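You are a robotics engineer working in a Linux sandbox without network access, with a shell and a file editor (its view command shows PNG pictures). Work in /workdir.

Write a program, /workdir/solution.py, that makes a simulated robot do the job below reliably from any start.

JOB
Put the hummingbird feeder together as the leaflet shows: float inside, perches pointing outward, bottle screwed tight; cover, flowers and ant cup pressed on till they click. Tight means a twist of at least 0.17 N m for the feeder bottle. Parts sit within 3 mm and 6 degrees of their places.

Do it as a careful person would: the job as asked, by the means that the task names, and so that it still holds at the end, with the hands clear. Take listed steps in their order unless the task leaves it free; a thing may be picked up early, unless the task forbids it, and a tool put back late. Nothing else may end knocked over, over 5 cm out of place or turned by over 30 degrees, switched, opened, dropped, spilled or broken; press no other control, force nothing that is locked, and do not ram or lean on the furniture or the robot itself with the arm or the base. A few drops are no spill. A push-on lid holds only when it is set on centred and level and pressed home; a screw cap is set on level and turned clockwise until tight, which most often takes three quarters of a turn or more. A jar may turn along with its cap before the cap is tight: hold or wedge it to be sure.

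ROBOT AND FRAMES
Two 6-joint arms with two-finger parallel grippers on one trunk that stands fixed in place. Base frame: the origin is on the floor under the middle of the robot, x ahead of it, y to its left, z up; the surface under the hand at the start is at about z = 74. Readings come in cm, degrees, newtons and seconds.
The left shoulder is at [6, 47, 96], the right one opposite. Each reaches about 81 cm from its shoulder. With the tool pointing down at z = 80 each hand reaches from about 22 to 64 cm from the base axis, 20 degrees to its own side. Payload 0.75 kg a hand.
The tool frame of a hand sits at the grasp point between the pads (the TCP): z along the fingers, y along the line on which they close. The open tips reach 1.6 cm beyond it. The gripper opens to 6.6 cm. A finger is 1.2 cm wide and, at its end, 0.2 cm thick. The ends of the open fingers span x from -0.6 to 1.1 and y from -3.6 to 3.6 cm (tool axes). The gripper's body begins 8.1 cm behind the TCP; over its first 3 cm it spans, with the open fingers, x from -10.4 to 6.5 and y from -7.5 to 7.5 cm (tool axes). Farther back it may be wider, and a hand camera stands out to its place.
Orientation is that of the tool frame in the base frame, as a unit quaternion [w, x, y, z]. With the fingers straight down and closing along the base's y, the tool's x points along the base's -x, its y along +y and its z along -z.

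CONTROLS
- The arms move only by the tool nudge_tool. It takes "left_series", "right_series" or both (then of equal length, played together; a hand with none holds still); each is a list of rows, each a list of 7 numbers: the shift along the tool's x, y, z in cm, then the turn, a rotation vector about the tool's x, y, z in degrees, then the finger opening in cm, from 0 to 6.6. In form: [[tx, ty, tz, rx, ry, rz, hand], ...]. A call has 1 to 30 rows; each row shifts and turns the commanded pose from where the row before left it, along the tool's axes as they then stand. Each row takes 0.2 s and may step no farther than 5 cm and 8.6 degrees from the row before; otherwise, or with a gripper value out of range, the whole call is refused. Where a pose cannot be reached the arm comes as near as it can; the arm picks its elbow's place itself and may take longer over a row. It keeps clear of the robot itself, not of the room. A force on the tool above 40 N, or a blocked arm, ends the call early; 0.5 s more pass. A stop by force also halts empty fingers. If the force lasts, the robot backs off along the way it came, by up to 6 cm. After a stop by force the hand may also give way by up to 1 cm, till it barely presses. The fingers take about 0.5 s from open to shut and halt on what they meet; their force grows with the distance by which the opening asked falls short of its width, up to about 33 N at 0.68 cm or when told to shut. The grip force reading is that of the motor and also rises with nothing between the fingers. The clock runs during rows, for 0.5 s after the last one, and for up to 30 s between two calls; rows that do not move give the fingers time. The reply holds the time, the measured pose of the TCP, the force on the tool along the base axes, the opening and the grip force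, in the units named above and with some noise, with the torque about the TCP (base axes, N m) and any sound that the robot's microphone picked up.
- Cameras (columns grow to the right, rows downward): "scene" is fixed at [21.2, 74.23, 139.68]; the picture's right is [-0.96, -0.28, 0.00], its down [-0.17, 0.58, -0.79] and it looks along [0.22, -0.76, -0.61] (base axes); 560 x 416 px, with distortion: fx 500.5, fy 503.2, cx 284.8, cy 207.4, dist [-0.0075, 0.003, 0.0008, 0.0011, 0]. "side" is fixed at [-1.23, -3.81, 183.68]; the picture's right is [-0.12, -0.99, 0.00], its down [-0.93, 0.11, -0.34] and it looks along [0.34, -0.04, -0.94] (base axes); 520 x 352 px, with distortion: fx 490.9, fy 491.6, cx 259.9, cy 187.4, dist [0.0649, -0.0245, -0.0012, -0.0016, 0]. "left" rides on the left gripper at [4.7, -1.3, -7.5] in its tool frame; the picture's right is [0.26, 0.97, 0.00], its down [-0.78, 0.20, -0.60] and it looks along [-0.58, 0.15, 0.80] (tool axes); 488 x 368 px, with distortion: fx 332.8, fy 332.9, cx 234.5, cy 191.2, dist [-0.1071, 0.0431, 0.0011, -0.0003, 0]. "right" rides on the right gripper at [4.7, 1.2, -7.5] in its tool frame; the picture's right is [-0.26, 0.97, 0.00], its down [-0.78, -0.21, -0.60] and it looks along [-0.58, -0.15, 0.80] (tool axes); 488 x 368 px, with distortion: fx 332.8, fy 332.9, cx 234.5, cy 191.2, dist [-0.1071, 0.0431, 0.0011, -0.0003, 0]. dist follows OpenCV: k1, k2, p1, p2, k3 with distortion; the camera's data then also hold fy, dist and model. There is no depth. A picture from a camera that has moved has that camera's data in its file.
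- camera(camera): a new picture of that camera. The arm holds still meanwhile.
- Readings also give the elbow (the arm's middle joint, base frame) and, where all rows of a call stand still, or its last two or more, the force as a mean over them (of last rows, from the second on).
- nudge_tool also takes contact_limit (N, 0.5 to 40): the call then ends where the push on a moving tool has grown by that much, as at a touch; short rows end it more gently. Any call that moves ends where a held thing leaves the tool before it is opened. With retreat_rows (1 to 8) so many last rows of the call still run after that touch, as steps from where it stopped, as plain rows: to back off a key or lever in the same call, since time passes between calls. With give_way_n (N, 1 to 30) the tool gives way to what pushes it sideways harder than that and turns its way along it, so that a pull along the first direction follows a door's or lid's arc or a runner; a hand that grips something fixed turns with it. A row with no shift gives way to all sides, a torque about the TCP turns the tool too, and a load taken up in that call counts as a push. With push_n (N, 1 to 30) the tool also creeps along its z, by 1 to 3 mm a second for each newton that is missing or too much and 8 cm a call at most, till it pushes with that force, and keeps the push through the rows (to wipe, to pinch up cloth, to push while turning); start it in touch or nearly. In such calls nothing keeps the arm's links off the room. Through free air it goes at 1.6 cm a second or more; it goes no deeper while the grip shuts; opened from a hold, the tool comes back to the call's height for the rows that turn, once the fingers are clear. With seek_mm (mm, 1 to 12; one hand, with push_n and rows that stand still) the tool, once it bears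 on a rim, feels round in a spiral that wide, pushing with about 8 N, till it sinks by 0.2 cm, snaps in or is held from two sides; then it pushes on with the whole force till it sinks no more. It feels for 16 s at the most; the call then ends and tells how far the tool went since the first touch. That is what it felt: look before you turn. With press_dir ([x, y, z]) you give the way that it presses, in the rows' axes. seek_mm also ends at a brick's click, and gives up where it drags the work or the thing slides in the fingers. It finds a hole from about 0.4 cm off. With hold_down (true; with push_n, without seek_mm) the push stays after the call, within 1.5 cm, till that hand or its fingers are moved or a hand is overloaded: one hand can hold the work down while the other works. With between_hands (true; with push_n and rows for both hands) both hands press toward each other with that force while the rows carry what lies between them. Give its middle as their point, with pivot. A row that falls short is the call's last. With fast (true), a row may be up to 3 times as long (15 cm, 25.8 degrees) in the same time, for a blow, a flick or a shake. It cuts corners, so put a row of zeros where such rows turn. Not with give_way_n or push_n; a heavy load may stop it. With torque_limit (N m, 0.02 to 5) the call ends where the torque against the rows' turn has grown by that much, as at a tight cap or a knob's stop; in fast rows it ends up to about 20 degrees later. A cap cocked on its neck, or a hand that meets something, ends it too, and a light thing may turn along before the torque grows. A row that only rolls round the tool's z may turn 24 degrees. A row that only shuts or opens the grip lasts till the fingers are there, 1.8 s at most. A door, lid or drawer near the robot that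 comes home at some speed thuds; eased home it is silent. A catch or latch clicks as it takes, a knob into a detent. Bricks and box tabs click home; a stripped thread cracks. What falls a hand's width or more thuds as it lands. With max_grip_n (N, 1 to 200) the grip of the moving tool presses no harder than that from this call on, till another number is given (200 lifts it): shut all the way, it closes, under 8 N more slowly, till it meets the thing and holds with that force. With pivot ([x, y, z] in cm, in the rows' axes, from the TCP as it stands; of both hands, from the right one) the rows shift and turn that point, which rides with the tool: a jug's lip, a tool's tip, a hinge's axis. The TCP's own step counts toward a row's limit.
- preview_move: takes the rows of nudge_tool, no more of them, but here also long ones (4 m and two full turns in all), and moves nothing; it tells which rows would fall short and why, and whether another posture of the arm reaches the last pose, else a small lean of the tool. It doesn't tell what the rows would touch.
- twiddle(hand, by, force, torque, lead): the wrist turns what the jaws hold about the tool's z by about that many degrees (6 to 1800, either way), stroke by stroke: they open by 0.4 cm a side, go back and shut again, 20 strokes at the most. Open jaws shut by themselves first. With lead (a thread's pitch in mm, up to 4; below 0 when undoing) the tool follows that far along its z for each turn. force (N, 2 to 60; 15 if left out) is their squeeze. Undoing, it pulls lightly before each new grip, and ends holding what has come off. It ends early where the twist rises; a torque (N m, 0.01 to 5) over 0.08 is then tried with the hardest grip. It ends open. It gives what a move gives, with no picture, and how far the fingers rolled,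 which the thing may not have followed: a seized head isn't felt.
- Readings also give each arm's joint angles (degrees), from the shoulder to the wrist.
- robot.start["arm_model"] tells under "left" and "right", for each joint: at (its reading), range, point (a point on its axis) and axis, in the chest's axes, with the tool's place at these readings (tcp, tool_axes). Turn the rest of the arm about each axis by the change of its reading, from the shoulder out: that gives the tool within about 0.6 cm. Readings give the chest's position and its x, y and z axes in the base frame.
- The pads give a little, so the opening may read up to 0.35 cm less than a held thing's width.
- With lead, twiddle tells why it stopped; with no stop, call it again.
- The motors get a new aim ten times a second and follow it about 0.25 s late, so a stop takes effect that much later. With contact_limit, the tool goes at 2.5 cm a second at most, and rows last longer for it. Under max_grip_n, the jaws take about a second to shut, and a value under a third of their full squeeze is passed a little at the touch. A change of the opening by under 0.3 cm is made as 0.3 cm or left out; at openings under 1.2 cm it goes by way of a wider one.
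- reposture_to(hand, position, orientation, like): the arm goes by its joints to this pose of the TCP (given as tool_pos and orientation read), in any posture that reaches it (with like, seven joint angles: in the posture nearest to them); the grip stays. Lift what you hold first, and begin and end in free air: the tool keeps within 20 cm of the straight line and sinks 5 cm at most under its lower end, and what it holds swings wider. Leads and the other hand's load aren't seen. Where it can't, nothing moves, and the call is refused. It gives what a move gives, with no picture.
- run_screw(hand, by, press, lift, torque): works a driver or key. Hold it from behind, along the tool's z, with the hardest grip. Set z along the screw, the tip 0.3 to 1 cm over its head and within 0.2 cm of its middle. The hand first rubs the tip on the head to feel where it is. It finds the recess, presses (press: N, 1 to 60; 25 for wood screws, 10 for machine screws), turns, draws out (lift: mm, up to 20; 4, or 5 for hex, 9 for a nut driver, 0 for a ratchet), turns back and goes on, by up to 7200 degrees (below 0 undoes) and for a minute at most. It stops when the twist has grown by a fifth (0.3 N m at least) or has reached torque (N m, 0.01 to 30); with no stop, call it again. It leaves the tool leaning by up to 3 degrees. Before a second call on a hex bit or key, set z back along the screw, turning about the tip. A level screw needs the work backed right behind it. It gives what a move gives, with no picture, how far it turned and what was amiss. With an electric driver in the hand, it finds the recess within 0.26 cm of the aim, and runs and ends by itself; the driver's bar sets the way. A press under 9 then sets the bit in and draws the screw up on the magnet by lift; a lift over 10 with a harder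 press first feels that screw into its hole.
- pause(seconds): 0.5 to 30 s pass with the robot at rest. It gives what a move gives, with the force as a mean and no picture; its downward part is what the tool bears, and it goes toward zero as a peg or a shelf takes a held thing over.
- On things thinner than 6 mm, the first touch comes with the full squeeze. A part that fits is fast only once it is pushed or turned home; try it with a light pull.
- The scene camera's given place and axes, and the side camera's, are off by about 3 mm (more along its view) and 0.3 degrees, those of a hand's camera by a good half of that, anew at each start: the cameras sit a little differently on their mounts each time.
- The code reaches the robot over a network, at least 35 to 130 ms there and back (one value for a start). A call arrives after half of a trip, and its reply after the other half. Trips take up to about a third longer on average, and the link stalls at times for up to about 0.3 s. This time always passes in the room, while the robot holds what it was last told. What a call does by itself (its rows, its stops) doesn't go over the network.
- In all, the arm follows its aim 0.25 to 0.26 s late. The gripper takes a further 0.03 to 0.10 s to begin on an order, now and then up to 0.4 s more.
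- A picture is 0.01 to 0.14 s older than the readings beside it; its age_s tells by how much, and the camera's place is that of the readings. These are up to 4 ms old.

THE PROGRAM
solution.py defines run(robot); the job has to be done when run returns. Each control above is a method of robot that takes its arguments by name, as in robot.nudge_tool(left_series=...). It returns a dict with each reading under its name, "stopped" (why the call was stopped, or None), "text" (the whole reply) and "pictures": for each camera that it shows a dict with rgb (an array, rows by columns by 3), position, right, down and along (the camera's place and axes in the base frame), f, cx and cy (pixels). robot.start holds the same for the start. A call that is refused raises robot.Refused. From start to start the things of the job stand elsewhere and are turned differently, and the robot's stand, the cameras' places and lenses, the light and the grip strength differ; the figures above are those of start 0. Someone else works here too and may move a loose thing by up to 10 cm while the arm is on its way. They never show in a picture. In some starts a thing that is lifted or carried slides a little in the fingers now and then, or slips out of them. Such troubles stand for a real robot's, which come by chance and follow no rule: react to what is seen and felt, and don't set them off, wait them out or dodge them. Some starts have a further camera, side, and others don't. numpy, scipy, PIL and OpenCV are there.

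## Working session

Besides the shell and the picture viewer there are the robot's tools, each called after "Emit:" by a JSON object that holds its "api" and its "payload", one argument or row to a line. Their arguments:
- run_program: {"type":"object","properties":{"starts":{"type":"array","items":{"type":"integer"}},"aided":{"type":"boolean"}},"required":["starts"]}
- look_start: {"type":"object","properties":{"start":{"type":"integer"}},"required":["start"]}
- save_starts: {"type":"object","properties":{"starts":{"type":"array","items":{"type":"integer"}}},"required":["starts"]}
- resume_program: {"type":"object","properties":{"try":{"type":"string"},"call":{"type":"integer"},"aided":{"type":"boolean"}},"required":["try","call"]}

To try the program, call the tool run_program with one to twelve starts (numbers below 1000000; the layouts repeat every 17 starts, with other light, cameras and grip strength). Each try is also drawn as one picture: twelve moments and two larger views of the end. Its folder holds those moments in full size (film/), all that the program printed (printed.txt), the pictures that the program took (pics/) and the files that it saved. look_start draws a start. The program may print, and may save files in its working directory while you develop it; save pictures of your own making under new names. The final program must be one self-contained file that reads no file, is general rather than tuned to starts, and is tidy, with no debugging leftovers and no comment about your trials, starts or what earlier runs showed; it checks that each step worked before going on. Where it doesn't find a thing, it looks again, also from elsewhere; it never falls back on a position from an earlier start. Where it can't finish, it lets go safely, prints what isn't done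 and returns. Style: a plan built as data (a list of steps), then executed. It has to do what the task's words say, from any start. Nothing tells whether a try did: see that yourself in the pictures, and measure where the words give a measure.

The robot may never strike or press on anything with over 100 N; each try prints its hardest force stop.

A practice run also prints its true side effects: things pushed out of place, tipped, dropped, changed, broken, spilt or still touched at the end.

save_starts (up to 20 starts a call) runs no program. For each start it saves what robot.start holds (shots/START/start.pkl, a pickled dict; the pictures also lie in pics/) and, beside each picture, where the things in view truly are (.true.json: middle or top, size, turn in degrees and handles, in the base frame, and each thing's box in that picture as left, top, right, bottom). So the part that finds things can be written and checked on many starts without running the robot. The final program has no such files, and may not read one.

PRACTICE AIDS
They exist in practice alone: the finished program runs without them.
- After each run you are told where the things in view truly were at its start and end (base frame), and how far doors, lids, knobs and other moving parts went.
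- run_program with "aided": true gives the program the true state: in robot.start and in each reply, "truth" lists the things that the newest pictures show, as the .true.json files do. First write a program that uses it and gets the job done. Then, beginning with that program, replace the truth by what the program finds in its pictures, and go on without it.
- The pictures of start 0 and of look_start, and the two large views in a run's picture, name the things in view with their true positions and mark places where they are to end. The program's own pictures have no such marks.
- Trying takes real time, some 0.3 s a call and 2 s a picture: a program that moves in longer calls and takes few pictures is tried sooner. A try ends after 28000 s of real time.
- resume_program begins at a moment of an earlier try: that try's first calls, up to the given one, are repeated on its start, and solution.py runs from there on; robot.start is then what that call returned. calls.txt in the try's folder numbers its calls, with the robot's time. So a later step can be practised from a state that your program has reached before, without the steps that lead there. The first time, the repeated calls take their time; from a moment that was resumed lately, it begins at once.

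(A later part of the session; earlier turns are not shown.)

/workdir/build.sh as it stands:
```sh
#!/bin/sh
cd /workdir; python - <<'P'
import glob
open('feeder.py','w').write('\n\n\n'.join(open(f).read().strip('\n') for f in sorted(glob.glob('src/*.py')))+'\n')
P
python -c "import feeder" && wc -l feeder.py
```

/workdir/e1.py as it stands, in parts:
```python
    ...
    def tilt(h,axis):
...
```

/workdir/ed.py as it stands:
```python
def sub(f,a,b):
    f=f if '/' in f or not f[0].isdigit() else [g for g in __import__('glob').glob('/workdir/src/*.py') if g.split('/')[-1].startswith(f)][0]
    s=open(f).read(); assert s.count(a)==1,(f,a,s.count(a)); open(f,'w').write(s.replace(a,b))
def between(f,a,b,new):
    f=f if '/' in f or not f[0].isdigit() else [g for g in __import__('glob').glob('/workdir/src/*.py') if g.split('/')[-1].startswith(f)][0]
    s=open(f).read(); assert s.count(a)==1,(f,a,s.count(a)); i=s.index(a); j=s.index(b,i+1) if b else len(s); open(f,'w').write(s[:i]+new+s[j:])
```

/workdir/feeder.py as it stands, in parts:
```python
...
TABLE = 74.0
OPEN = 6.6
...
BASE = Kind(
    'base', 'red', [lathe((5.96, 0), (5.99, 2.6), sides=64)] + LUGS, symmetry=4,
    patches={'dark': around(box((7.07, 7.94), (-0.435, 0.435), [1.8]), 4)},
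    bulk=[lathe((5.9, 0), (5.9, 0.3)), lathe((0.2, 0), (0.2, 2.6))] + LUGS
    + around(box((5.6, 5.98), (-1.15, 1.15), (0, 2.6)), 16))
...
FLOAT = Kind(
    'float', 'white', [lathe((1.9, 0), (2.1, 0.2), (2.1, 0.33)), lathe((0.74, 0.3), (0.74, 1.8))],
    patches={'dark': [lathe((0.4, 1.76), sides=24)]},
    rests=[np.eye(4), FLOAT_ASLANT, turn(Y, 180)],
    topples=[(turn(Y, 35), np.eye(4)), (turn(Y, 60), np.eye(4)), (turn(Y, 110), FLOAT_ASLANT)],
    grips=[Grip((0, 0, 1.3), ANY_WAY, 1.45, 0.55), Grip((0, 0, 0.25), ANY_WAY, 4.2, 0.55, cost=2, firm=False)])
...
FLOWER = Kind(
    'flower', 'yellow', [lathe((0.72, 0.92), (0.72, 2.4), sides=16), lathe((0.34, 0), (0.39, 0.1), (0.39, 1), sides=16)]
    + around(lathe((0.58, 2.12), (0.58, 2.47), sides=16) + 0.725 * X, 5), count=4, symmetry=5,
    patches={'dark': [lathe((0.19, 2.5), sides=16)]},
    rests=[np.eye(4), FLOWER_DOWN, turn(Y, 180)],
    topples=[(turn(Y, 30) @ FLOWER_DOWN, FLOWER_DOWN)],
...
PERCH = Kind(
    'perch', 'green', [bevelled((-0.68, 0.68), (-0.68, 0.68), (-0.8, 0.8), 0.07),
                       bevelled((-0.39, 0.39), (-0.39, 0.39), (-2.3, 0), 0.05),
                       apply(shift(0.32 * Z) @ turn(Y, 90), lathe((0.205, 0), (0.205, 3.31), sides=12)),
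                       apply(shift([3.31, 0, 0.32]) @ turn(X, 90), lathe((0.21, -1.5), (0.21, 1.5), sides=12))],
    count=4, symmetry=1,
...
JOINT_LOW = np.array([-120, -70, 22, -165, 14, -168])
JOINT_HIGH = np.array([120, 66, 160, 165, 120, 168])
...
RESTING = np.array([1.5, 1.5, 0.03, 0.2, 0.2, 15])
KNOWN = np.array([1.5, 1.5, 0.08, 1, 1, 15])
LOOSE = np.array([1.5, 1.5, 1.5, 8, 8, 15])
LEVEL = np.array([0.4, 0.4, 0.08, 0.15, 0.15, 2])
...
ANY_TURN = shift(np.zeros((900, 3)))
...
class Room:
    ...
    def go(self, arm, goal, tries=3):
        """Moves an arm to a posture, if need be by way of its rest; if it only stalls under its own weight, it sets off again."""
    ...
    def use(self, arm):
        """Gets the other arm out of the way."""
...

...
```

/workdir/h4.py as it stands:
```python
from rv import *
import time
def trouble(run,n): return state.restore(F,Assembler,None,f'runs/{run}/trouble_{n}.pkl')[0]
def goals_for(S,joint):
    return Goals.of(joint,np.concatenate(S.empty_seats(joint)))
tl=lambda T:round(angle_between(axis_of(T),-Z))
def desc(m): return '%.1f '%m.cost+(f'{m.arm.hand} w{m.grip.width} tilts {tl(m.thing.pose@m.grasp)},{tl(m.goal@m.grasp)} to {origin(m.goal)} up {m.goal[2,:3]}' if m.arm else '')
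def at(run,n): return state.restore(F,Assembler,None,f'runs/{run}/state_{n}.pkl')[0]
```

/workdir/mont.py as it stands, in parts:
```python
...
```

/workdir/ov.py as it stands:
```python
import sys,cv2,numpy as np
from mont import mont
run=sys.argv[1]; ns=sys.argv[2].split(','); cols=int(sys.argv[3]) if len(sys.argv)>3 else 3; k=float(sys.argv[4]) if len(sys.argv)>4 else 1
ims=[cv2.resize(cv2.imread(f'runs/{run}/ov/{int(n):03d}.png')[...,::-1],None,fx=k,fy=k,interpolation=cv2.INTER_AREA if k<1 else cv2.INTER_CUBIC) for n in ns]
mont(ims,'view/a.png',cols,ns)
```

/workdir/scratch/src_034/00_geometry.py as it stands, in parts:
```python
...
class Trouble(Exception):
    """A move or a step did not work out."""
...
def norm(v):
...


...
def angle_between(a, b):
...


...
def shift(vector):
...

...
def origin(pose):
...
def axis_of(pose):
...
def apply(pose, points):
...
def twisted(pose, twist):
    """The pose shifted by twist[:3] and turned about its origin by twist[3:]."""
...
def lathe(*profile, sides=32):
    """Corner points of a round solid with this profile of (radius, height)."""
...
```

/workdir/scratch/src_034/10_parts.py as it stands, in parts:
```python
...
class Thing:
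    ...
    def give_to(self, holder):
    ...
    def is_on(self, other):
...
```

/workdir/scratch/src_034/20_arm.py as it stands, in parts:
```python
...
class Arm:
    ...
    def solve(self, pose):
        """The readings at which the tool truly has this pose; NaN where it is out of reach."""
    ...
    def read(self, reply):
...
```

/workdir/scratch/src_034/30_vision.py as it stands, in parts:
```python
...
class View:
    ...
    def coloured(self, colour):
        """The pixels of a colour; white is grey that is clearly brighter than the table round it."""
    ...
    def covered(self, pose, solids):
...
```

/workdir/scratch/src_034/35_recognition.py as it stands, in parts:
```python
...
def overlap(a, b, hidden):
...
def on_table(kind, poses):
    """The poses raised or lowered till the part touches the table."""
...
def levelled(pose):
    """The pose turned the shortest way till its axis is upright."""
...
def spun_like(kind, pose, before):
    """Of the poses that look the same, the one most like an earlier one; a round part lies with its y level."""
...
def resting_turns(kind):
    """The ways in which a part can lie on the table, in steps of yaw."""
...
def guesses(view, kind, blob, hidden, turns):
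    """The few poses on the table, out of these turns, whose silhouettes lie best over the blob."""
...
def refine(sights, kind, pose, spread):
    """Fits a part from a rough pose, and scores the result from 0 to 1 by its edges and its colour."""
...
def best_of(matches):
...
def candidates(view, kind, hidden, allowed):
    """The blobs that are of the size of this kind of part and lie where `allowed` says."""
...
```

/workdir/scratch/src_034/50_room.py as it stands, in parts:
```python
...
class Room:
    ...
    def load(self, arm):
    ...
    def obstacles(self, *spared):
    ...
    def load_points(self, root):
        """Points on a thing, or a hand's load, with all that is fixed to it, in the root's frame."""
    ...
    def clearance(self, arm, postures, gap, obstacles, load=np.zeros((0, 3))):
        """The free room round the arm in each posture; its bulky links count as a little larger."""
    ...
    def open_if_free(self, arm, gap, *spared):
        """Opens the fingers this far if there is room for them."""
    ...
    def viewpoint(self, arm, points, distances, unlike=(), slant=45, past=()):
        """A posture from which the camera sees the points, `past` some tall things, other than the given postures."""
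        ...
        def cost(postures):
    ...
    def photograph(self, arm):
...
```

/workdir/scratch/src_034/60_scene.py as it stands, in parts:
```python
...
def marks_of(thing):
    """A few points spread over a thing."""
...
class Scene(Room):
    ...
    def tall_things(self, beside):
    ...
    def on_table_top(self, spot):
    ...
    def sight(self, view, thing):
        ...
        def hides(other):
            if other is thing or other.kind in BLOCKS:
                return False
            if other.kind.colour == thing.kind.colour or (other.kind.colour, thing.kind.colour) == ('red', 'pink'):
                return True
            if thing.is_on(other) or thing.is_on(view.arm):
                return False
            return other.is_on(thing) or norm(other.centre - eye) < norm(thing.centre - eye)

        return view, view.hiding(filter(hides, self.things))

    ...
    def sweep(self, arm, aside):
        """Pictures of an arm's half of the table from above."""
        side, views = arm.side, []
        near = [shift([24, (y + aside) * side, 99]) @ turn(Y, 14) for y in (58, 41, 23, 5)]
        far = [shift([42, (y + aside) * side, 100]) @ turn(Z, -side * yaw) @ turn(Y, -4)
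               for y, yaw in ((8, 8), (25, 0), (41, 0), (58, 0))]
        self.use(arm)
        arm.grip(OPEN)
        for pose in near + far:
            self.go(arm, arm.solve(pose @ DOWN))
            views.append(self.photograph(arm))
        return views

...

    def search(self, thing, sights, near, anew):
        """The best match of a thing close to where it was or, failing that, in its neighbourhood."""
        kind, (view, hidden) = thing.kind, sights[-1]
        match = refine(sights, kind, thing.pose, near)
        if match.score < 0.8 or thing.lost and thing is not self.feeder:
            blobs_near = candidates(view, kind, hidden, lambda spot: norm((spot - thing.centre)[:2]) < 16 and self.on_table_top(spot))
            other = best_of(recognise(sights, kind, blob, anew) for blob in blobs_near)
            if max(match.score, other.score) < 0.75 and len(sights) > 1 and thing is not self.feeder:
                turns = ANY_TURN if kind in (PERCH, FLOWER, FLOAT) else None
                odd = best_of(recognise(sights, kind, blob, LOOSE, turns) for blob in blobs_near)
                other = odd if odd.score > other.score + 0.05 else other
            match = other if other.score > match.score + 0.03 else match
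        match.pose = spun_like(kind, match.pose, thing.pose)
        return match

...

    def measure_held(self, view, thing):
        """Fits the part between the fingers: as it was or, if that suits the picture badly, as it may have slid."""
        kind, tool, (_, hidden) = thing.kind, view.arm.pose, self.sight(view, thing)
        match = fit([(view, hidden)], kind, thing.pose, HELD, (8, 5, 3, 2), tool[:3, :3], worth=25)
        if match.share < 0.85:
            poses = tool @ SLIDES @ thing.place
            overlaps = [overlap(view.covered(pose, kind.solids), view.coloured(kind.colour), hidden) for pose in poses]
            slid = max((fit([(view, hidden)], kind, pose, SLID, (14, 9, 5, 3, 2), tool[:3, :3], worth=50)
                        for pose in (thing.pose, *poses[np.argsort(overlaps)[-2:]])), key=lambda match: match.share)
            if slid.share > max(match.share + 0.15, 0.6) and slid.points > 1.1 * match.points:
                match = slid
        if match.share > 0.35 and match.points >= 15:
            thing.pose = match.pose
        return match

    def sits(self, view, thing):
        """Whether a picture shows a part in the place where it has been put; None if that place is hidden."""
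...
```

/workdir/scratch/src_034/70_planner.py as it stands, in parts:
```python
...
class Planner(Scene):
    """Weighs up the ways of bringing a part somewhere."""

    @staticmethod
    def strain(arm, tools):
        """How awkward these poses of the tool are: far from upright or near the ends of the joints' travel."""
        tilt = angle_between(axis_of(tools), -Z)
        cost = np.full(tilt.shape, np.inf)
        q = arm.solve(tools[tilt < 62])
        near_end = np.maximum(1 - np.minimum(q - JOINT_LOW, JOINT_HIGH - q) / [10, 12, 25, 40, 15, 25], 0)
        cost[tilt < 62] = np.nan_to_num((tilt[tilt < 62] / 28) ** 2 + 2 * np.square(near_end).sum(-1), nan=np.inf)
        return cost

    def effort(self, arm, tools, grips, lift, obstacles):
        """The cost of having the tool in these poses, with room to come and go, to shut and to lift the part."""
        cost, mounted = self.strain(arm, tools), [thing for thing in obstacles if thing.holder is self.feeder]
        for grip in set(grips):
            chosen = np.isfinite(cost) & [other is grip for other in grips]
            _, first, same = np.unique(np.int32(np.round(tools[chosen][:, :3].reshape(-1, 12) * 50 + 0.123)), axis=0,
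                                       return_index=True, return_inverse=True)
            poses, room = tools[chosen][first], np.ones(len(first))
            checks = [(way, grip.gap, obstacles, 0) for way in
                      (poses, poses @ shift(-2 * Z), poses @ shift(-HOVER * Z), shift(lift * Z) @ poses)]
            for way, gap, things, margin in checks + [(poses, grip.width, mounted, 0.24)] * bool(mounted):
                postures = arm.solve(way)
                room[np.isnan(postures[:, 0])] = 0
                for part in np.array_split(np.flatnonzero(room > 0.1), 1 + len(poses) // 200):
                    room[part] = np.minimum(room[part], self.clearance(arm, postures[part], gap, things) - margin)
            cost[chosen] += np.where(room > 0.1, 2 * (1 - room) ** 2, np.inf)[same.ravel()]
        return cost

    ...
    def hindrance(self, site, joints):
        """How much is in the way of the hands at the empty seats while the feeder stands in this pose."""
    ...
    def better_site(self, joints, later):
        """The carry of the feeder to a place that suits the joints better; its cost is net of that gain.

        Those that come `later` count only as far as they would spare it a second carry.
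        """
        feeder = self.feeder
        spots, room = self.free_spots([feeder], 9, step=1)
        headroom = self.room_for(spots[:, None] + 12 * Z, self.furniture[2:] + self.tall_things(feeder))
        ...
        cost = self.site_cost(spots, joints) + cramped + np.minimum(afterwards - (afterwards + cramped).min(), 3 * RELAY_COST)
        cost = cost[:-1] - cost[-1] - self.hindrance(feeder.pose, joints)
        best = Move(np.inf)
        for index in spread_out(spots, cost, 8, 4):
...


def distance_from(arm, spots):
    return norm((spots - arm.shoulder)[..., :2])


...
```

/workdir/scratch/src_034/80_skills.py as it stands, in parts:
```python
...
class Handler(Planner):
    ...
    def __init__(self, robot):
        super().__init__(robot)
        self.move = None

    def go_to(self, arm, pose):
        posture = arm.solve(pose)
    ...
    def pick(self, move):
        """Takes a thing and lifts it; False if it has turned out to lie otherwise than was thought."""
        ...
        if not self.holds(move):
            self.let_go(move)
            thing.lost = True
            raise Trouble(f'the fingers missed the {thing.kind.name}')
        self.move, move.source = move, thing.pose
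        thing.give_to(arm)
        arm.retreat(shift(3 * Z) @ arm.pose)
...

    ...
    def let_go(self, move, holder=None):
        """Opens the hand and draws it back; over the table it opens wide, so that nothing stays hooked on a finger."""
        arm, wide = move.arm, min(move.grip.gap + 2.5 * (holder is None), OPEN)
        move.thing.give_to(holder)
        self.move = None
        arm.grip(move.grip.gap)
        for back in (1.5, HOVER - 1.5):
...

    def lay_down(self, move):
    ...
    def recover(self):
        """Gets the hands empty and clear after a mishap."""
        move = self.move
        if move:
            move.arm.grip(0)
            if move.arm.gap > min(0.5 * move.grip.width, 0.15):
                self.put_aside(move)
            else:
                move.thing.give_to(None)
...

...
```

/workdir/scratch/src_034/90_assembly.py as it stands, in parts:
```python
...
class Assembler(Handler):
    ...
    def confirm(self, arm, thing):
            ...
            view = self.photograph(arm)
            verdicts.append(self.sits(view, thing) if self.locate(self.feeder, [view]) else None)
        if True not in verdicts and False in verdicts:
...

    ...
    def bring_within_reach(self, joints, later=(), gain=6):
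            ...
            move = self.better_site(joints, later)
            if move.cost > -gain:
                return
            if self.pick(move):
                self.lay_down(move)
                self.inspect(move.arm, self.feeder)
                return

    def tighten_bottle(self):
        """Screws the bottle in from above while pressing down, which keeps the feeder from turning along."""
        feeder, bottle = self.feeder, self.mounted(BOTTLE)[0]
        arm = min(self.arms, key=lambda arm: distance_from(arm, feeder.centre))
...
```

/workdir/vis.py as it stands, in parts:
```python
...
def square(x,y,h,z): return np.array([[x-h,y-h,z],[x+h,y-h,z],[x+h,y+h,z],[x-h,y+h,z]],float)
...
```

```bash
cd /workdir && cat src/35_recognition.py; sed -n '/^def fit/,$p' src/30_vision.py
```

```text
# ---------------------------------------------------------------- recognition

ANY_TURN = shift(np.zeros((900, 3)))
ANY_TURN[:, :3, :3] = Rotation.random(900, random_state=1).as_matrix()


def filled(mask):
    contours, _ = cv2.findContours(mask, cv2.RETR_EXTERNAL, cv2.CHAIN_APPROX_SIMPLE)
    return cv2.drawContours(mask.copy(), contours, -1, 1, cv2.FILLED)


def blobs(view, colour, hidden):
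    """Connected patches of a colour, as masks."""
    mask = view.coloured(colour) & (1 - hidden)
    count, labels = cv2.connectedComponents(grown(mask, 4 if colour == 'green' else 1))
    areas = np.bincount(labels[mask > 0], minlength=count)
    return [filled(mask & (labels == label)) for label in np.flatnonzero(areas > 40)]


def middle(mask):
    moments = cv2.moments(mask)
    return np.array([moments['m10'], moments['m01']]) / max(moments['m00'], 1e-9)


def overlap(a, b, hidden):
    return np.count_nonzero(a & b & (1 - hidden)) / max(np.count_nonzero((a | b) & (1 - hidden)), 1)


def on_table(kind, poses):
    """The poses raised or lowered till the part touches the table."""
    return shift(np.multiply.outer(TABLE - apply(poses, kind.bulk.points)[..., 2].min(-1), Z)) @ poses


def levelled(pose):
    """The pose turned the shortest way till its axis is upright."""
    return aligned(pose, axis_of(pose), Z)


def spun_like(kind, pose, before):
    """Of the poses that look the same, the one most like an earlier one; a round part lies with its y level."""
    spins = pose @ about_z(kind.symmetry or 720)
    if not kind.symmetry and abs(pose[2, 2]) < 0.8:
        return spins[spins[:, 2, 0].argmin()]
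    return spins[norm(twist_to(spins, before)[:, 3:]).argmin()]


def resting_turns(kind):
    """The ways in which a part can lie on the table, in steps of yaw."""
    turns = []
    for rest in kind.rests:
        level = abs(rest[2, 2]) > 0.99
        span = 360 if not level else 360 / kind.symmetry if kind.symmetry and kind is not COVER else 1
        turns.append(turn(Z, np.arange(0, span, 15)) @ rest)
    return np.concatenate(turns)


def guesses(view, kind, blob, hidden, turns):
    """The few poses on the table, out of these turns, whose silhouettes lie best over the blob."""
    centre, eye = middle(blob), inv(view.camera)
    turns = on_table(kind, turns)
    centres = apply(turns, kind.looks.centre)[:, 0]
    distance = norm(view.on_level(centre, centres[0, 2]) - origin(view.camera))
    zoom = 24 * distance / (kind.looks.radius * view.lens[0, 0])
    window = np.c_[zoom * np.eye(2), 40 - zoom * centre]
    lens, size = window @ view.lens, np.array([80, 80])
    blob = cv2.warpAffine(blob, window, (80, 80))
    hidden = cv2.warpAffine(hidden, window, (80, 80), borderValue=1)
    aims = np.tile(centre, (len(turns), 1))
    for _ in range(3):
        poses = shift(view.on_level(aims, centres[:, 2]) - centres) @ turns
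        shapes = [silhouette(lens, size, eye @ pose, kind.solids) & (1 - hidden) for pose in poses]
        aims += [(middle(blob) - middle(shape)) / zoom * shape.any() for shape in shapes]
    scores = np.array([overlap(shape, blob, hidden) for shape in shapes])
    return [poses[index] for index in np.argsort(-scores)[:3 + len(turns) // 150]
            if scores[index] > max(0.3, scores.max() - 0.12)]


def spun_to_holes(view, kind, pose):
    """The pose turned about its axis so that the part's holes lie on dark spots."""
    poses = pose @ turn(Z, np.arange(-45, 45))
    spots = view.pixels(apply(poses, np.mean(kind.patches['dark'], axis=1)))
    brightness = sample(view.image, spots).sum(-1)
    brightness = np.minimum(brightness / (np.median(brightness, axis=0) + 1), 1.1)
    return poses[np.where(sample(view.blocked, spots) == 0, brightness, 1).sum(1).argmin()]


def in_sight(view, kind, pose, hidden):
    """The share of a part's outline that is not hidden."""
    points, _ = view.outline(pose, kind.solids)
    return np.mean(sample(hidden, project(view.lens, points)[:, None]) == 0) if len(points) else 0.0


def refine(sights, kind, pose, spread):
    """Fits a part from a rough pose, and scores the result from 0 to 1 by its edges and its colour."""
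    view = sights[-1][0]
    reach = int(np.clip(0.2 * kind.looks.radius * view.lens[0, 0] / norm(origin(pose) - origin(view.camera)), 3, 18))
    match = fit(sights, kind, pose, spread, (reach, reach // 2 + 1, reach // 3 + 2, 3, 2))
    if kind is COVER:
        match = fit(sights, kind, spun_to_holes(view, kind, match.pose), spread, (3, 2))
    shapes = [view.covered(match.pose, kind.solids) for view, _ in sights]
    colours = [filled(view.coloured(kind.colour) & grown(shape, reach)) for (view, _), shape in zip(sights, shapes)]
    match.score = (match.share + overlap(np.vstack(shapes), np.vstack(colours), np.vstack([s[1] for s in sights]))) / 2
    match.score -= 0.03 * (match.pose[2, 2] < 0.5 and kind is not BOTTLE)
    return match


def best_of(matches):
    return max(matches, key=lambda match: match.score, default=Match(None, None, 0, 0))


def candidates(view, kind, hidden, allowed):
    """The blobs that are of the size of this kind of part and lie where `allowed` says."""
    found = []
    for blob in blobs(view, kind.colour, hidden):
        spot = view.on_level(middle(blob), TABLE + kind.looks.centre[2])
        size = np.sqrt(blob.sum() / np.pi) * norm(spot - origin(view.camera)) / view.lens[0, 0] / kind.looks.radius
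        if 0.15 < size < 1.35 and allowed(spot):
            found.append(blob)
    return found


def recognise(sights, kind, blob, spread=RESTING, turns=None):
    """The best match of a part to a blob of the last of the sights."""
    view, hidden = sights[-1]
    poses = guesses(view, kind, blob, hidden, resting_turns(kind) if turns is None else turns)
    return best_of(refine(sights, kind, pose, spread) for pose in poses)


# ---------------------------------------------------------------- the table seen from above

CELL = 0.4
MAP = grid(np.arange(12, 92, CELL), np.arange(-84, 84, CELL), [TABLE]).reshape(200, 420, 3)


def from_above(views, height, measure):
    """The mean of a measure of the pictures, laid out on a level plane over the table."""
    total = count = 0
    for view in views:
        pixels = view.pixels(MAP + height * Z)
        seen = sample(view.blocked, pixels) == 0
        total, count = total + seen * measure(sample(view.image, pixels)), count + seen
    return np.float32(total / np.maximum(count, 1))


def step_along(image, axis):
    return np.roll(image, -2, axis) - np.roll(image, 2, axis)


def find_table(views):
    """The lowest and the highest x and y of the table top, which is greyer than all round it."""
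    def warmth(image):
        return (image[..., 0] - image[..., 2]) / (image.max(2) + 12)

    xs, ys = MAP[:, 0, 0], MAP[0, :, 1]
    tint = from_above(views, 0, warmth)
    ahead = np.clip(step_along(tint, 0), -0.1, 0.1)[:, np.abs(ys) < 60].mean(1)
    aside = np.median(np.clip(step_along(tint, 1), -0.3, 0.3)[(xs > 30) & (xs < 66)], 0)
    near = np.where((xs > 16) & (xs < 42), ahead, 0)
    far, right, left = ahead * ((xs > 58) & (xs < 90)), aside * (np.abs(ys + 63.5) < 18.5), aside * (np.abs(ys - 63.5) < 18.5)
    return (np.array([xs[near.argmin()] if near.min() < -0.05 else 18, ys[right.argmin()] if right.min() < -0.05 else -80]),
            np.array([xs[far.argmax()] if far.max() > 0.02 else 90, ys[left.argmax()] if left.max() > 0.05 else 80]))


def find_leaflet(views, wall):
    """The leaflet's board, found by the step to white along its lower edge."""
    steps = from_above(views, 0.2, lambda image: np.clip(step_along(np.log(image.min(2) + 10), 0), -0.2, 0.5))
    steps[(MAP[..., 0] < 42) | (MAP[..., 0] > wall - 5)] = 0
    best, along = (-np.inf,), np.arange(-62, 63)
    for yaw in range(-24, 25):
        line = np.zeros((61, 125), np.float32)
        cells = np.int32(np.round(np.outer(along, turn(Z, yaw)[:2, 1]))) + [30, 62]
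        line[cells[:, 0], cells[:, 1]] = np.where(np.abs(along) * CELL < 21, 1, -1)
        score = cv2.filter2D(steps, -1, line, borderType=cv2.BORDER_CONSTANT)
        best = max(best, (score.max(), yaw, score.argmax()))
    foot = shift(MAP.reshape(-1, 3)[best[2]]) @ turn(Z, best[1])
    return fixture('leaflet', (-0.3, 2), (-21.7, 21.7), (0, 31), foot @ turn(Y, 29.7))


def find_blocks(views, parts, allowed):
    """The wooden blocks on the table, on which parts may lie."""
    tan = np.uint8(from_above(views, 1.7, lambda image: has_colour(image, 'tan')) > 0.55)
    tan, blocks = cv2.morphologyEx(tan, cv2.MORPH_OPEN, np.ones((3, 3))), []
    for contour in (contour for mask in (cv2.morphologyEx(tan, cv2.MORPH_CLOSE, np.ones((7, 7))), tan)
                    for contour in cv2.findContours(mask, cv2.RETR_EXTERNAL, cv2.CHAIN_APPROX_SIMPLE)[0]):
        centre, size, yaw = cv2.minAreaRect(np.float32(MAP[contour[:, 0, 1], contour[:, 0, 0], :2]))
        spot = np.array([*centre, TABLE])
        if min(size) > 2.5 and 5 < max(size) < 25 and allowed(spot) and all(block.distance(spot[None]) > 1 for block in blocks):
            pose = shift(spot) @ turn(Z, yaw + 90 * (size[1] > size[0]))
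            sights = [(view, view.hiding(parts)) for view in views if in_sight(view, BLOCKS[2], pose, view.blocked) > 0.2]
            tries = [(kind, pose @ shift(along * X)) for kind in BLOCKS[:2] for along in (-1.5, 0, 1.5)]
            if max(size) < 12:
                tries = [(BLOCKS[2], shift(ahead * X) @ pose @ turn(Z, yaw)) for ahead in (0, 2.5) for yaw in (0, 30, 60)]
            fits = [(kind, refine(sights, kind, start, RESTING)) for kind, start in tries if sights]
            kind, match = max(fits, key=lambda entry: entry[1].score, default=(None, best_of([])))
            if match.score > 0.45:
                blocks.append(Thing(kind, match.pose))
    return blocks
def fit(sights, kind, pose, spread, reaches=(8, 5, 3, 2, 2), axes=np.eye(3), worth=np.inf):
    """Fits a model to the edges in (view, hidden pixels) pairs.

    `spread` tells how far it may stray along and about the `axes`; the edges count as `worth` points at the most.
    """
    start, both = pose, np.kron(np.eye(2), axes)
    prior = both @ np.diag(1 / np.square(spread)) @ both.T
    for reach in reaches:
        rows = np.vstack([view.misfit(kind, pose, hidden, reach) for view, hidden in sights])
        slopes, offsets, found, step = rows[:, :6], rows[:, 6], rows[:, 7], np.zeros(6)
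        for _ in range(4):
            weights = found / (1 + ((offsets - slopes @ step) / max(reach / 3, 0.6)) ** 2) / max(reach / 3, 1) ** 2
            weights *= min(1, worth / (found.sum() + 1))
            firmness = (slopes.T * weights) @ slopes
            step = np.linalg.solve(firmness + prior, (slopes.T * weights) @ offsets - prior @ twist_to(start, pose))
        pose = twisted(pose, step)
    agree = int((found * (np.abs(offsets - slopes @ step) < 1.2)).sum())
    return Match(pose, firmness, agree / max(len(rows), 1), agree)


def remove_cast(arm, views):
    """Balances a camera's colours so that the table in front of the robot is grey."""
    spots = grid(np.arange(32, 48), np.arange(-40, 50), [TABLE])[:, None]
    pixels = np.vstack([sample(view.image, view.pixels(spots))[sample(view.blocked, view.pixels(spots)) == 0]
                        for view in views]) + 1
    cast = np.median(pixels / pixels.mean(1, keepdims=True), axis=0)
    arm.cast = arm.cast * cast
    for view in views:
        view.image /= cast
```

```bash
cd /workdir && python ov.py 035_start124 189,191,195,203,207,223 3; cat rv.py
```

```text
"""views of a run made with exp.full: views_of(run, calls) -> Views with the run's calibration"""
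from data import *
import state
def views_of(run,want=lambda n:True):
    ns=sorted(int(f.split('_')[-1][:-4]) for f in glob.glob(f'runs/{run}/state_*.pkl')); S,_=state.restore(F,Assembler,None,f'runs/{run}/state_{[n for n in ns if n>0][0]}.pkl')
    arms={a.hand:a for a in S.arms}; files=sorted(f for f in glob.glob(f'runs/{run}/pics/*.png') if not os.path.basename(f).startswith('000')); i=0; out={}
    files.sort(key=lambda f:int(os.path.basename(f).split('_')[0]))
    for n,name,k,q,tag in load(run):
        if name=='camera':
            h=k['camera']; f=files[i]; i+=1
            if want(n):
                import copy; a=copy.copy(arms[h]); v=View(a,dict(q['pictures'][h],rgb=cv2.imread(f)[...,::-1])); v.n=n; out[n]=v
        elif 'left_tool_pos' in q:
            for a in arms.values(): a.read(q)
    return out,S
def logged(run,pattern):
    import re
    return sorted({int(l[1:].split()[0]) for l in open(f'runs/{run}/log.txt') if re.search(pattern,l) and l[0]=='['})
```

View /workdir/view/a.png

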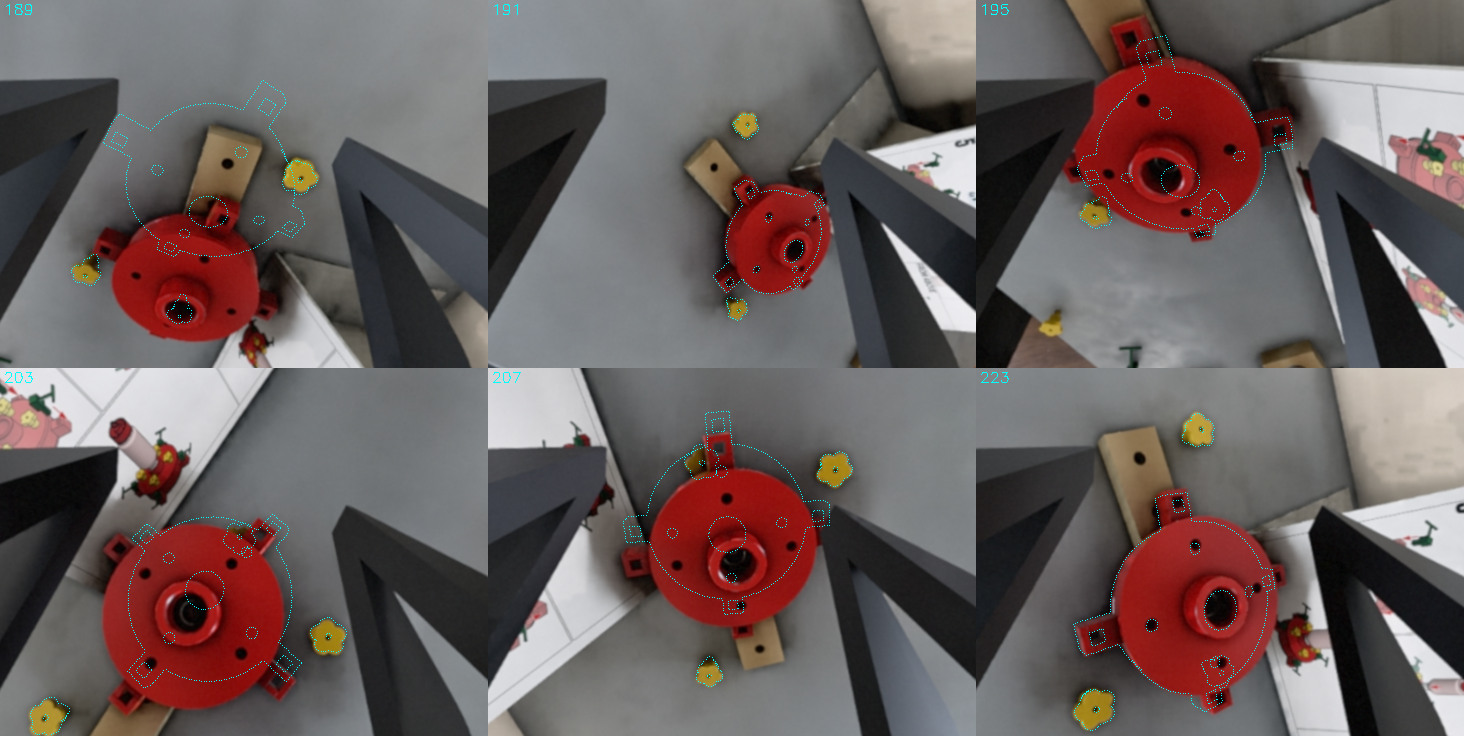

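```bash
cd /workdir && grep -n "^LOOSE\|^RESTING\|^KNOWN\|^LEVEL\|^SEATED\|^HELD\|^SLID" src/*.py; cat > c1.py <<'E'
from h4 import *
import re
nr=0; ns=0
for run in sorted(glob.glob('runs/02[01]_start*')+glob.glob('runs/03[035]_start*')):
    run=run[5:]; L=open(f'runs/{run}/log.txt').read().splitlines(); calls={c[0]:c for c in load(run)}; nr+=1; out=[]
    for l in L:
        m=re.match(r'\[(\d+) t=(\d+).*?\] (.*)',l)
        if not m: continue
        n,t,s=int(m.group(1)),int(m.group(2)),m.group(3)
        k=re.match(r'MOVE \S+ \S+ (ant cup|\w+) (left|right) w',s)
        if k: kind,hand=k.groups()
        if s.startswith('grip') and float(s.split()[2])>.2: n0,t0=n,t
        if 'held thing left' in s and 'send' in s:
            p0,p1=(np.array(calls[i][3][hand+'_tool_pos']) for i in (n0,n))
            out.append('%s +%ds %dcalls d%.0f h%.0f'%(kind,t-t0,n-n0,norm((p1-p0)[:2]),p1[2]-p0[2]))
    if out: ns+=1; print(run,' | '.join(out))
print(nr,ns)
E
python c1.py; cat > c1.py <<'E'
from h4 import *
S=trouble('035_start122',719); m=S.move; arm=m.arm
goal=m.goal@shift(3*Z)@inv(m.thing.place); q=arm.solve(goal); print(q,origin(goal))
obs=S.obstacles(arm); load=S.load_points(arm)
print([(o.kind.name,round(float(S.clearance(arm,q[None],arm.gap,[o],load)[0]),2)) for o in obs if S.clearance(arm,q[None],arm.gap,[o],load)[0]<4])
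steps = S.random.normal(0, 1, (3000, 6)) * 4 * S.random.uniform(0.2, 2, (3000, 1)); Q=arm.solve(twisted(goal,steps)); ok=np.isfinite(Q[:,0]); print(ok.sum(),(S.clearance(arm,Q[ok],arm.gap,obs,load)>1.5).sum())
E
python c1.py
```

```text
src/30_vision.py:5:RESTING = np.array([1.5, 1.5, 0.03, 0.2, 0.2, 15])
src/30_vision.py:6:KNOWN = np.array([1.5, 1.5, 0.08, 1, 1, 15])
src/30_vision.py:7:LOOSE = np.array([1.5, 1.5, 1.5, 8, 8, 15])
src/30_vision.py:8:LEVEL = np.array([0.4, 0.4, 0.08, 0.15, 0.15, 2])
src/30_vision.py:9:SEATED = np.array([0.06, 0.06, 0.06, 1, 1, 2])
src/30_vision.py:10:HELD = np.array([0.1, 0.1, 0.1, 1.5, 1.5, 2])
src/30_vision.py:11:SLID = np.array([0.4, 0.1, 0.4, 2, 6, 2])
src/60_scene.py:4:SLIDES = twisted(shift(PAD), grid((-0.8, -0.4, 0, 0.4, 0.8), [0], (-0.4, 0, 0.4, 0.8), [0], (-30, -12, 0, 12, 30), [0])) @ shift(-PAD)
src/90_assembly.py:3:SEATED_WITHIN = np.array([0.35, 0.35, 0.35, 8, 8, 15])
020_start1 float +5s 3calls d19 h14
030_start36 flower +5s 3calls d35 h5
033_start40 cover +1s 1calls d0 h3
035_start124 feeder +5s 3calls d30 h6
035_start127 perch +3s 3calls d5 h6
51 5
[nan nan nan nan nan nan] [31.38 10.35 93.76]
[]
1282 823
```

```bash
cd /workdir && cat > c1.py <<'E'
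from ed import *
# reach margin and shunned poses
sub('70','''        q = arm.solve(tools[tilt < 62])
        near_end = np.maximum(1 - np.minimum(q - JOINT_LOW, JOINT_HIGH - q) / [10, 12, 25, 40, 15, 25], 0)
        cost[tilt < 62] = np.nan_to_num((tilt[tilt < 62] / 28) ** 2 + 2 * np.square(near_end).sum(-1), nan=np.inf)
        return cost
''','''        cost[tilt < 62] = (tilt[tilt < 62] / 28) ** 2 + 2 * near_ends(arm.solve(tools[tilt < 62]), [10, 12, 25, 40, 15, 25])
        return cost
''')
sub('70','''        for grip in set(grips):
            chosen =''','''        for pose in self.shunned:
            cost += 4 * (norm(origin(tools) - origin(pose)) < 2) * (np.sum(tools[..., :3, :3] * pose[:3, :3], (-2, -1)) > 2.9)
        for grip in set(grips):
            chosen =''')
sub('70','''            poses, room = tools[chosen][first], np.ones(len(first))
''','''            poses, room, risk = tools[chosen][first], np.ones(len(first)), 0
''')
sub('70','''                room[np.isnan(postures[:, 0])] = 0
''','''                risk = np.maximum(risk, 8 * near_ends(postures, [4, 5, 14, 10, 5, 8]))
                room[np.isinf(risk)] = 0
''')
sub('70',"np.where(room > 0.1, 2 * (1 - room) ** 2, np.inf)","np.where(room > 0.1, 2 * (1 - room) ** 2 + risk, np.inf)")
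sub('70','''def distance_from(arm, spots):''','''def near_ends(postures, margins):
    """A cost that grows to 1 for each joint as it crosses its margin to an end of its travel."""
    inside = np.maximum(1 - np.minimum(postures - JOINT_LOW, JOINT_HIGH - postures) / margins, 0)
    return np.nan_to_num(np.square(inside).sum(-1), nan=np.inf, posinf=np.inf)


def distance_from(arm, spots):''')
sub('70','''    """Weighs up the ways of bringing a part somewhere."""
''','''    """Weighs up the ways of bringing a part somewhere; poses of the tool that have led to trouble are `shunned`."""

    def __init__(self, robot):
        super().__init__(robot)
        self.shunned = []
''')
sub('80',"        self.move = None\n\n    def go_to","        self.move = self.venture = None\n\n    def go_to")
sub('80','''        self.use(arm)
        arm.opening = arm.gap = move.grip.gap
''','''        self.use(arm)
        self.venture = planned @ move.grasp
        arm.opening = arm.gap = move.grip.gap
''')
sub('80',"        self.move, move.source = move, thing.pose\n","        self.move, self.venture, move.source = move, move.goal @ move.grasp, thing.pose\n")
sub('80','''            self.let_go(move)
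            thing.lost = True
            raise Trouble(f'the fingers missed''','''            self.shunned.append(goal)
            self.let_go(move)
            thing.lost = True
            raise Trouble(f'the fingers missed''')
sub('80',"        move.thing.give_to(holder)\n        self.move = None\n","        move.thing.give_to(holder)\n        self.move = self.venture = None\n")
sub('80','''        move = self.move
        if move:
''','''        move = self.move
        if self.venture is not None:
            self.shunned.append(self.venture)
            self.venture = None
        if move:
''')
# parts that lie on something
sub('35','''def recognise(sights, kind, blob, spread=RESTING, turns=None):
    """The best match of a part to a blob of the last of the sights."""
    view, hidden = sights[-1]
    poses = guesses(view, kind, blob, hidden, resting_turns(kind) if turns is None else turns)
''','''def raised(sights, kind, pose):
    """The pose moved toward the last camera till it suits all the sights: the part may lie on something."""
    toward = origin(sights[-1][0].camera) - apply(pose, kind.looks.centre)[0]
    return max(shift(np.outer(np.arange(0, 5, 0.3), toward / toward[2])) @ pose, key=lambda pose: sum(
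        overlap(view.covered(pose, kind.solids), view.coloured(kind.colour), hidden) for view, hidden in sights))


def recognise(sights, kind, blob, spread=RESTING, turns=None):
    """The best match of a part to a blob of the last of the sights."""
    view, hidden = sights[-1]
    poses = guesses(view, kind, blob, hidden, resting_turns(kind) if turns is None else turns)
    if spread is LOOSE and len(sights) > 1:
        poses = [raised(sights, kind, pose) for pose in poses]
''')
sub('60','''            if thing.is_on(other) or thing.is_on(view.arm):
                return False
''','''            if thing.is_on(other) or thing.is_on(view.arm):
                return False
            if other is self.feeder and (thing.lost or norm((thing.centre - other.centre)[:2]) < 8):
                return False
''')
between('60','    def search(self','    def measure_held','''    def feeder_stands_flat(self):
        pose = self.feeder.pose
        return abs(pose[2, 3] - TABLE) < 0.8 and angle_between(axis_of(pose), Z) < 4

    def blobs_near(self, thing, sight, reach=16):
        view, hidden = sight
        return candidates(view, thing.kind, hidden, lambda spot: norm((spot - thing.centre)[:2]) < reach and self.on_table_top(spot))

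    def search(self, thing, sights, near, anew):
        """The best match of a thing close to where it was or, failing that, in its neighbourhood."""
        kind = thing.kind
        match = refine(sights, kind, thing.pose, near)
        if match.score < 0.8 or thing.lost and thing is not self.feeder:
            blobs_near = self.blobs_near(thing, sights[-1])
            other = best_of(recognise(sights, kind, blob, anew) for blob in blobs_near)
            if max(match.score, other.score) < 0.75 and len(sights) > 1:
                turns = ANY_TURN if kind in (PERCH, FLOWER, FLOAT) else None
                odd = best_of(recognise(sights, kind, blob, LOOSE, turns) for blob in blobs_near)
                other = odd if odd.score > other.score + 0.05 else other
            match = other if other.score > match.score + 0.03 else match
        match.pose = spun_like(kind, match.pose, thing.pose)
        return match

    def locate(self, thing, views):
        """Updates a thing's pose from pictures; returns how well they show it there, or 0 if they do not."""
        level = thing is self.feeder and self.feeder_stands_flat()
        if level:
            thing.pose = on_table(BASE, levelled(thing.pose))
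        match = self.search(thing, [self.sight(view, thing) for view in views], LEVEL if level else KNOWN, RESTING)
        if match.score < 0.55 or match.points < (50 if thing is self.feeder else 25):
            return 0
        thing.pose = match.pose
        return match.score

    def inspect(self, arm, thing):
        """Looks at a thing from near, and if it is gone, round about from higher up."""
        self.use(arm)
        if not self.load(arm):
            self.open_if_free(arm, OPEN)
        size, expected, postures, views, there = thing.kind.looks.radius, thing.centre, [], [], True
        for attempt in range(8):
            points, distances = marks_of(thing), (13 + size, 18 + size)
            if not there:
                points, distances = thing.centre + lathe((5, 0), (11, 0), sides=12), (27, 36)
            postures.append(self.viewpoint(arm, points, distances, postures, 35, self.tall_things(thing)))
            self.go(arm, postures[-1])
            views = views[-1:] + [self.photograph(arm)]
            there = self.locate(thing, views)
            plain = there > 0.75 and thing.kind is not PERCH and not thing.lies_oddly and norm(thing.centre - expected) < 1.5
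            if there and len(views) > 1 or plain and not attempt:
                thing.lost = False
                return
            if not there:
                sight = self.sight(views[-1], thing)
                there = len(views) > 1 and self.locate(thing, views[-1:]) or self.blobs_near(thing, sight, 3)
                views = views if there or self.blobs_near(thing, sight) else []
        if thing is not self.feeder:
            self.things.remove(thing)
        raise Trouble(f'the {thing.kind.name} is not where it was')

''')
sub('70',"        cost = cost[:-1] - cost[-1] - self.hindrance(feeder.pose, joints)\n","        cost = cost[:-1] - cost[-1] - (self.hindrance(feeder.pose, joints) if self.feeder_stands_flat() else 500)\n")
sub('90','''            if move.cost > -gain:
                return
            if self.pick(move):
                self.lay_down(move)
                self.inspect(move.arm, self.feeder)
                return
''','''            if move.cost > -gain:
                break
            if self.pick(move):
                self.lay_down(move)
                self.inspect(move.arm, self.feeder)
                break
        if not self.feeder_stands_flat():
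            self.feeder.lost = True
            raise Trouble('the feeder does not stand flat on the table')
''')
sub('90',"verdicts.append(self.sits(view, thing) if self.locate(self.feeder, [view]) else None)","verdicts.append(self.sits(view, thing) if self.locate(self.feeder, [view]) else None)")
E
python c1.py && ./build.sh && grep -n "def between" -A12 ed.py; cat state.py; grep -E '!!!|TIGHT' scratch/mix_a.txt | cut -c1-20
```

```text
2129 feeder.py
4:def between(f,a,b,new):
5-    f=f if '/' in f or not f[0].isdigit() else [g for g in __import__('glob').glob('/workdir/src/*.py') if g.split('/')[-1].startswith(f)][0]
6-    s=open(f).read(); assert s.count(a)==1,(f,a,s.count(a)); i=s.index(a); j=s.index(b,i+1) if b else len(s); open(f,'w').write(s[:i]+new+s[j:])
"""pickling the workshop for resume"""
import pickle, numpy as np
def table(F): return {('k',i):k for i,k in enumerate(F.PARTS+F.BLOCKS)}
def save(F,S,path,extra=None):
    T={id(k):n for n,k in table(F).items()}; rb=S.arms[0].robot
    class P(pickle.Pickler):
        def persistent_id(s,o): return 'robot' if o is rb else T.get(id(o))
    P(open(path,'wb')).dump((S.__dict__,extra))
def restore(F,cls,robot,path):
    T=table(F)
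    class U(pickle.Unpickler):
        def persistent_load(s,n): return robot if n=='robot' else T[n]
    S=cls.__new__(cls); d,extra=U(open(path,'rb')).load(); S.__dict__.update(d)
    for a in S.arms: a.__dict__.setdefault('sounds',F.Counter())
    return S,extra
6 base 49,7 floL30/3
10 base 39,6 floL0/0
48 base 37,18 floL15
```

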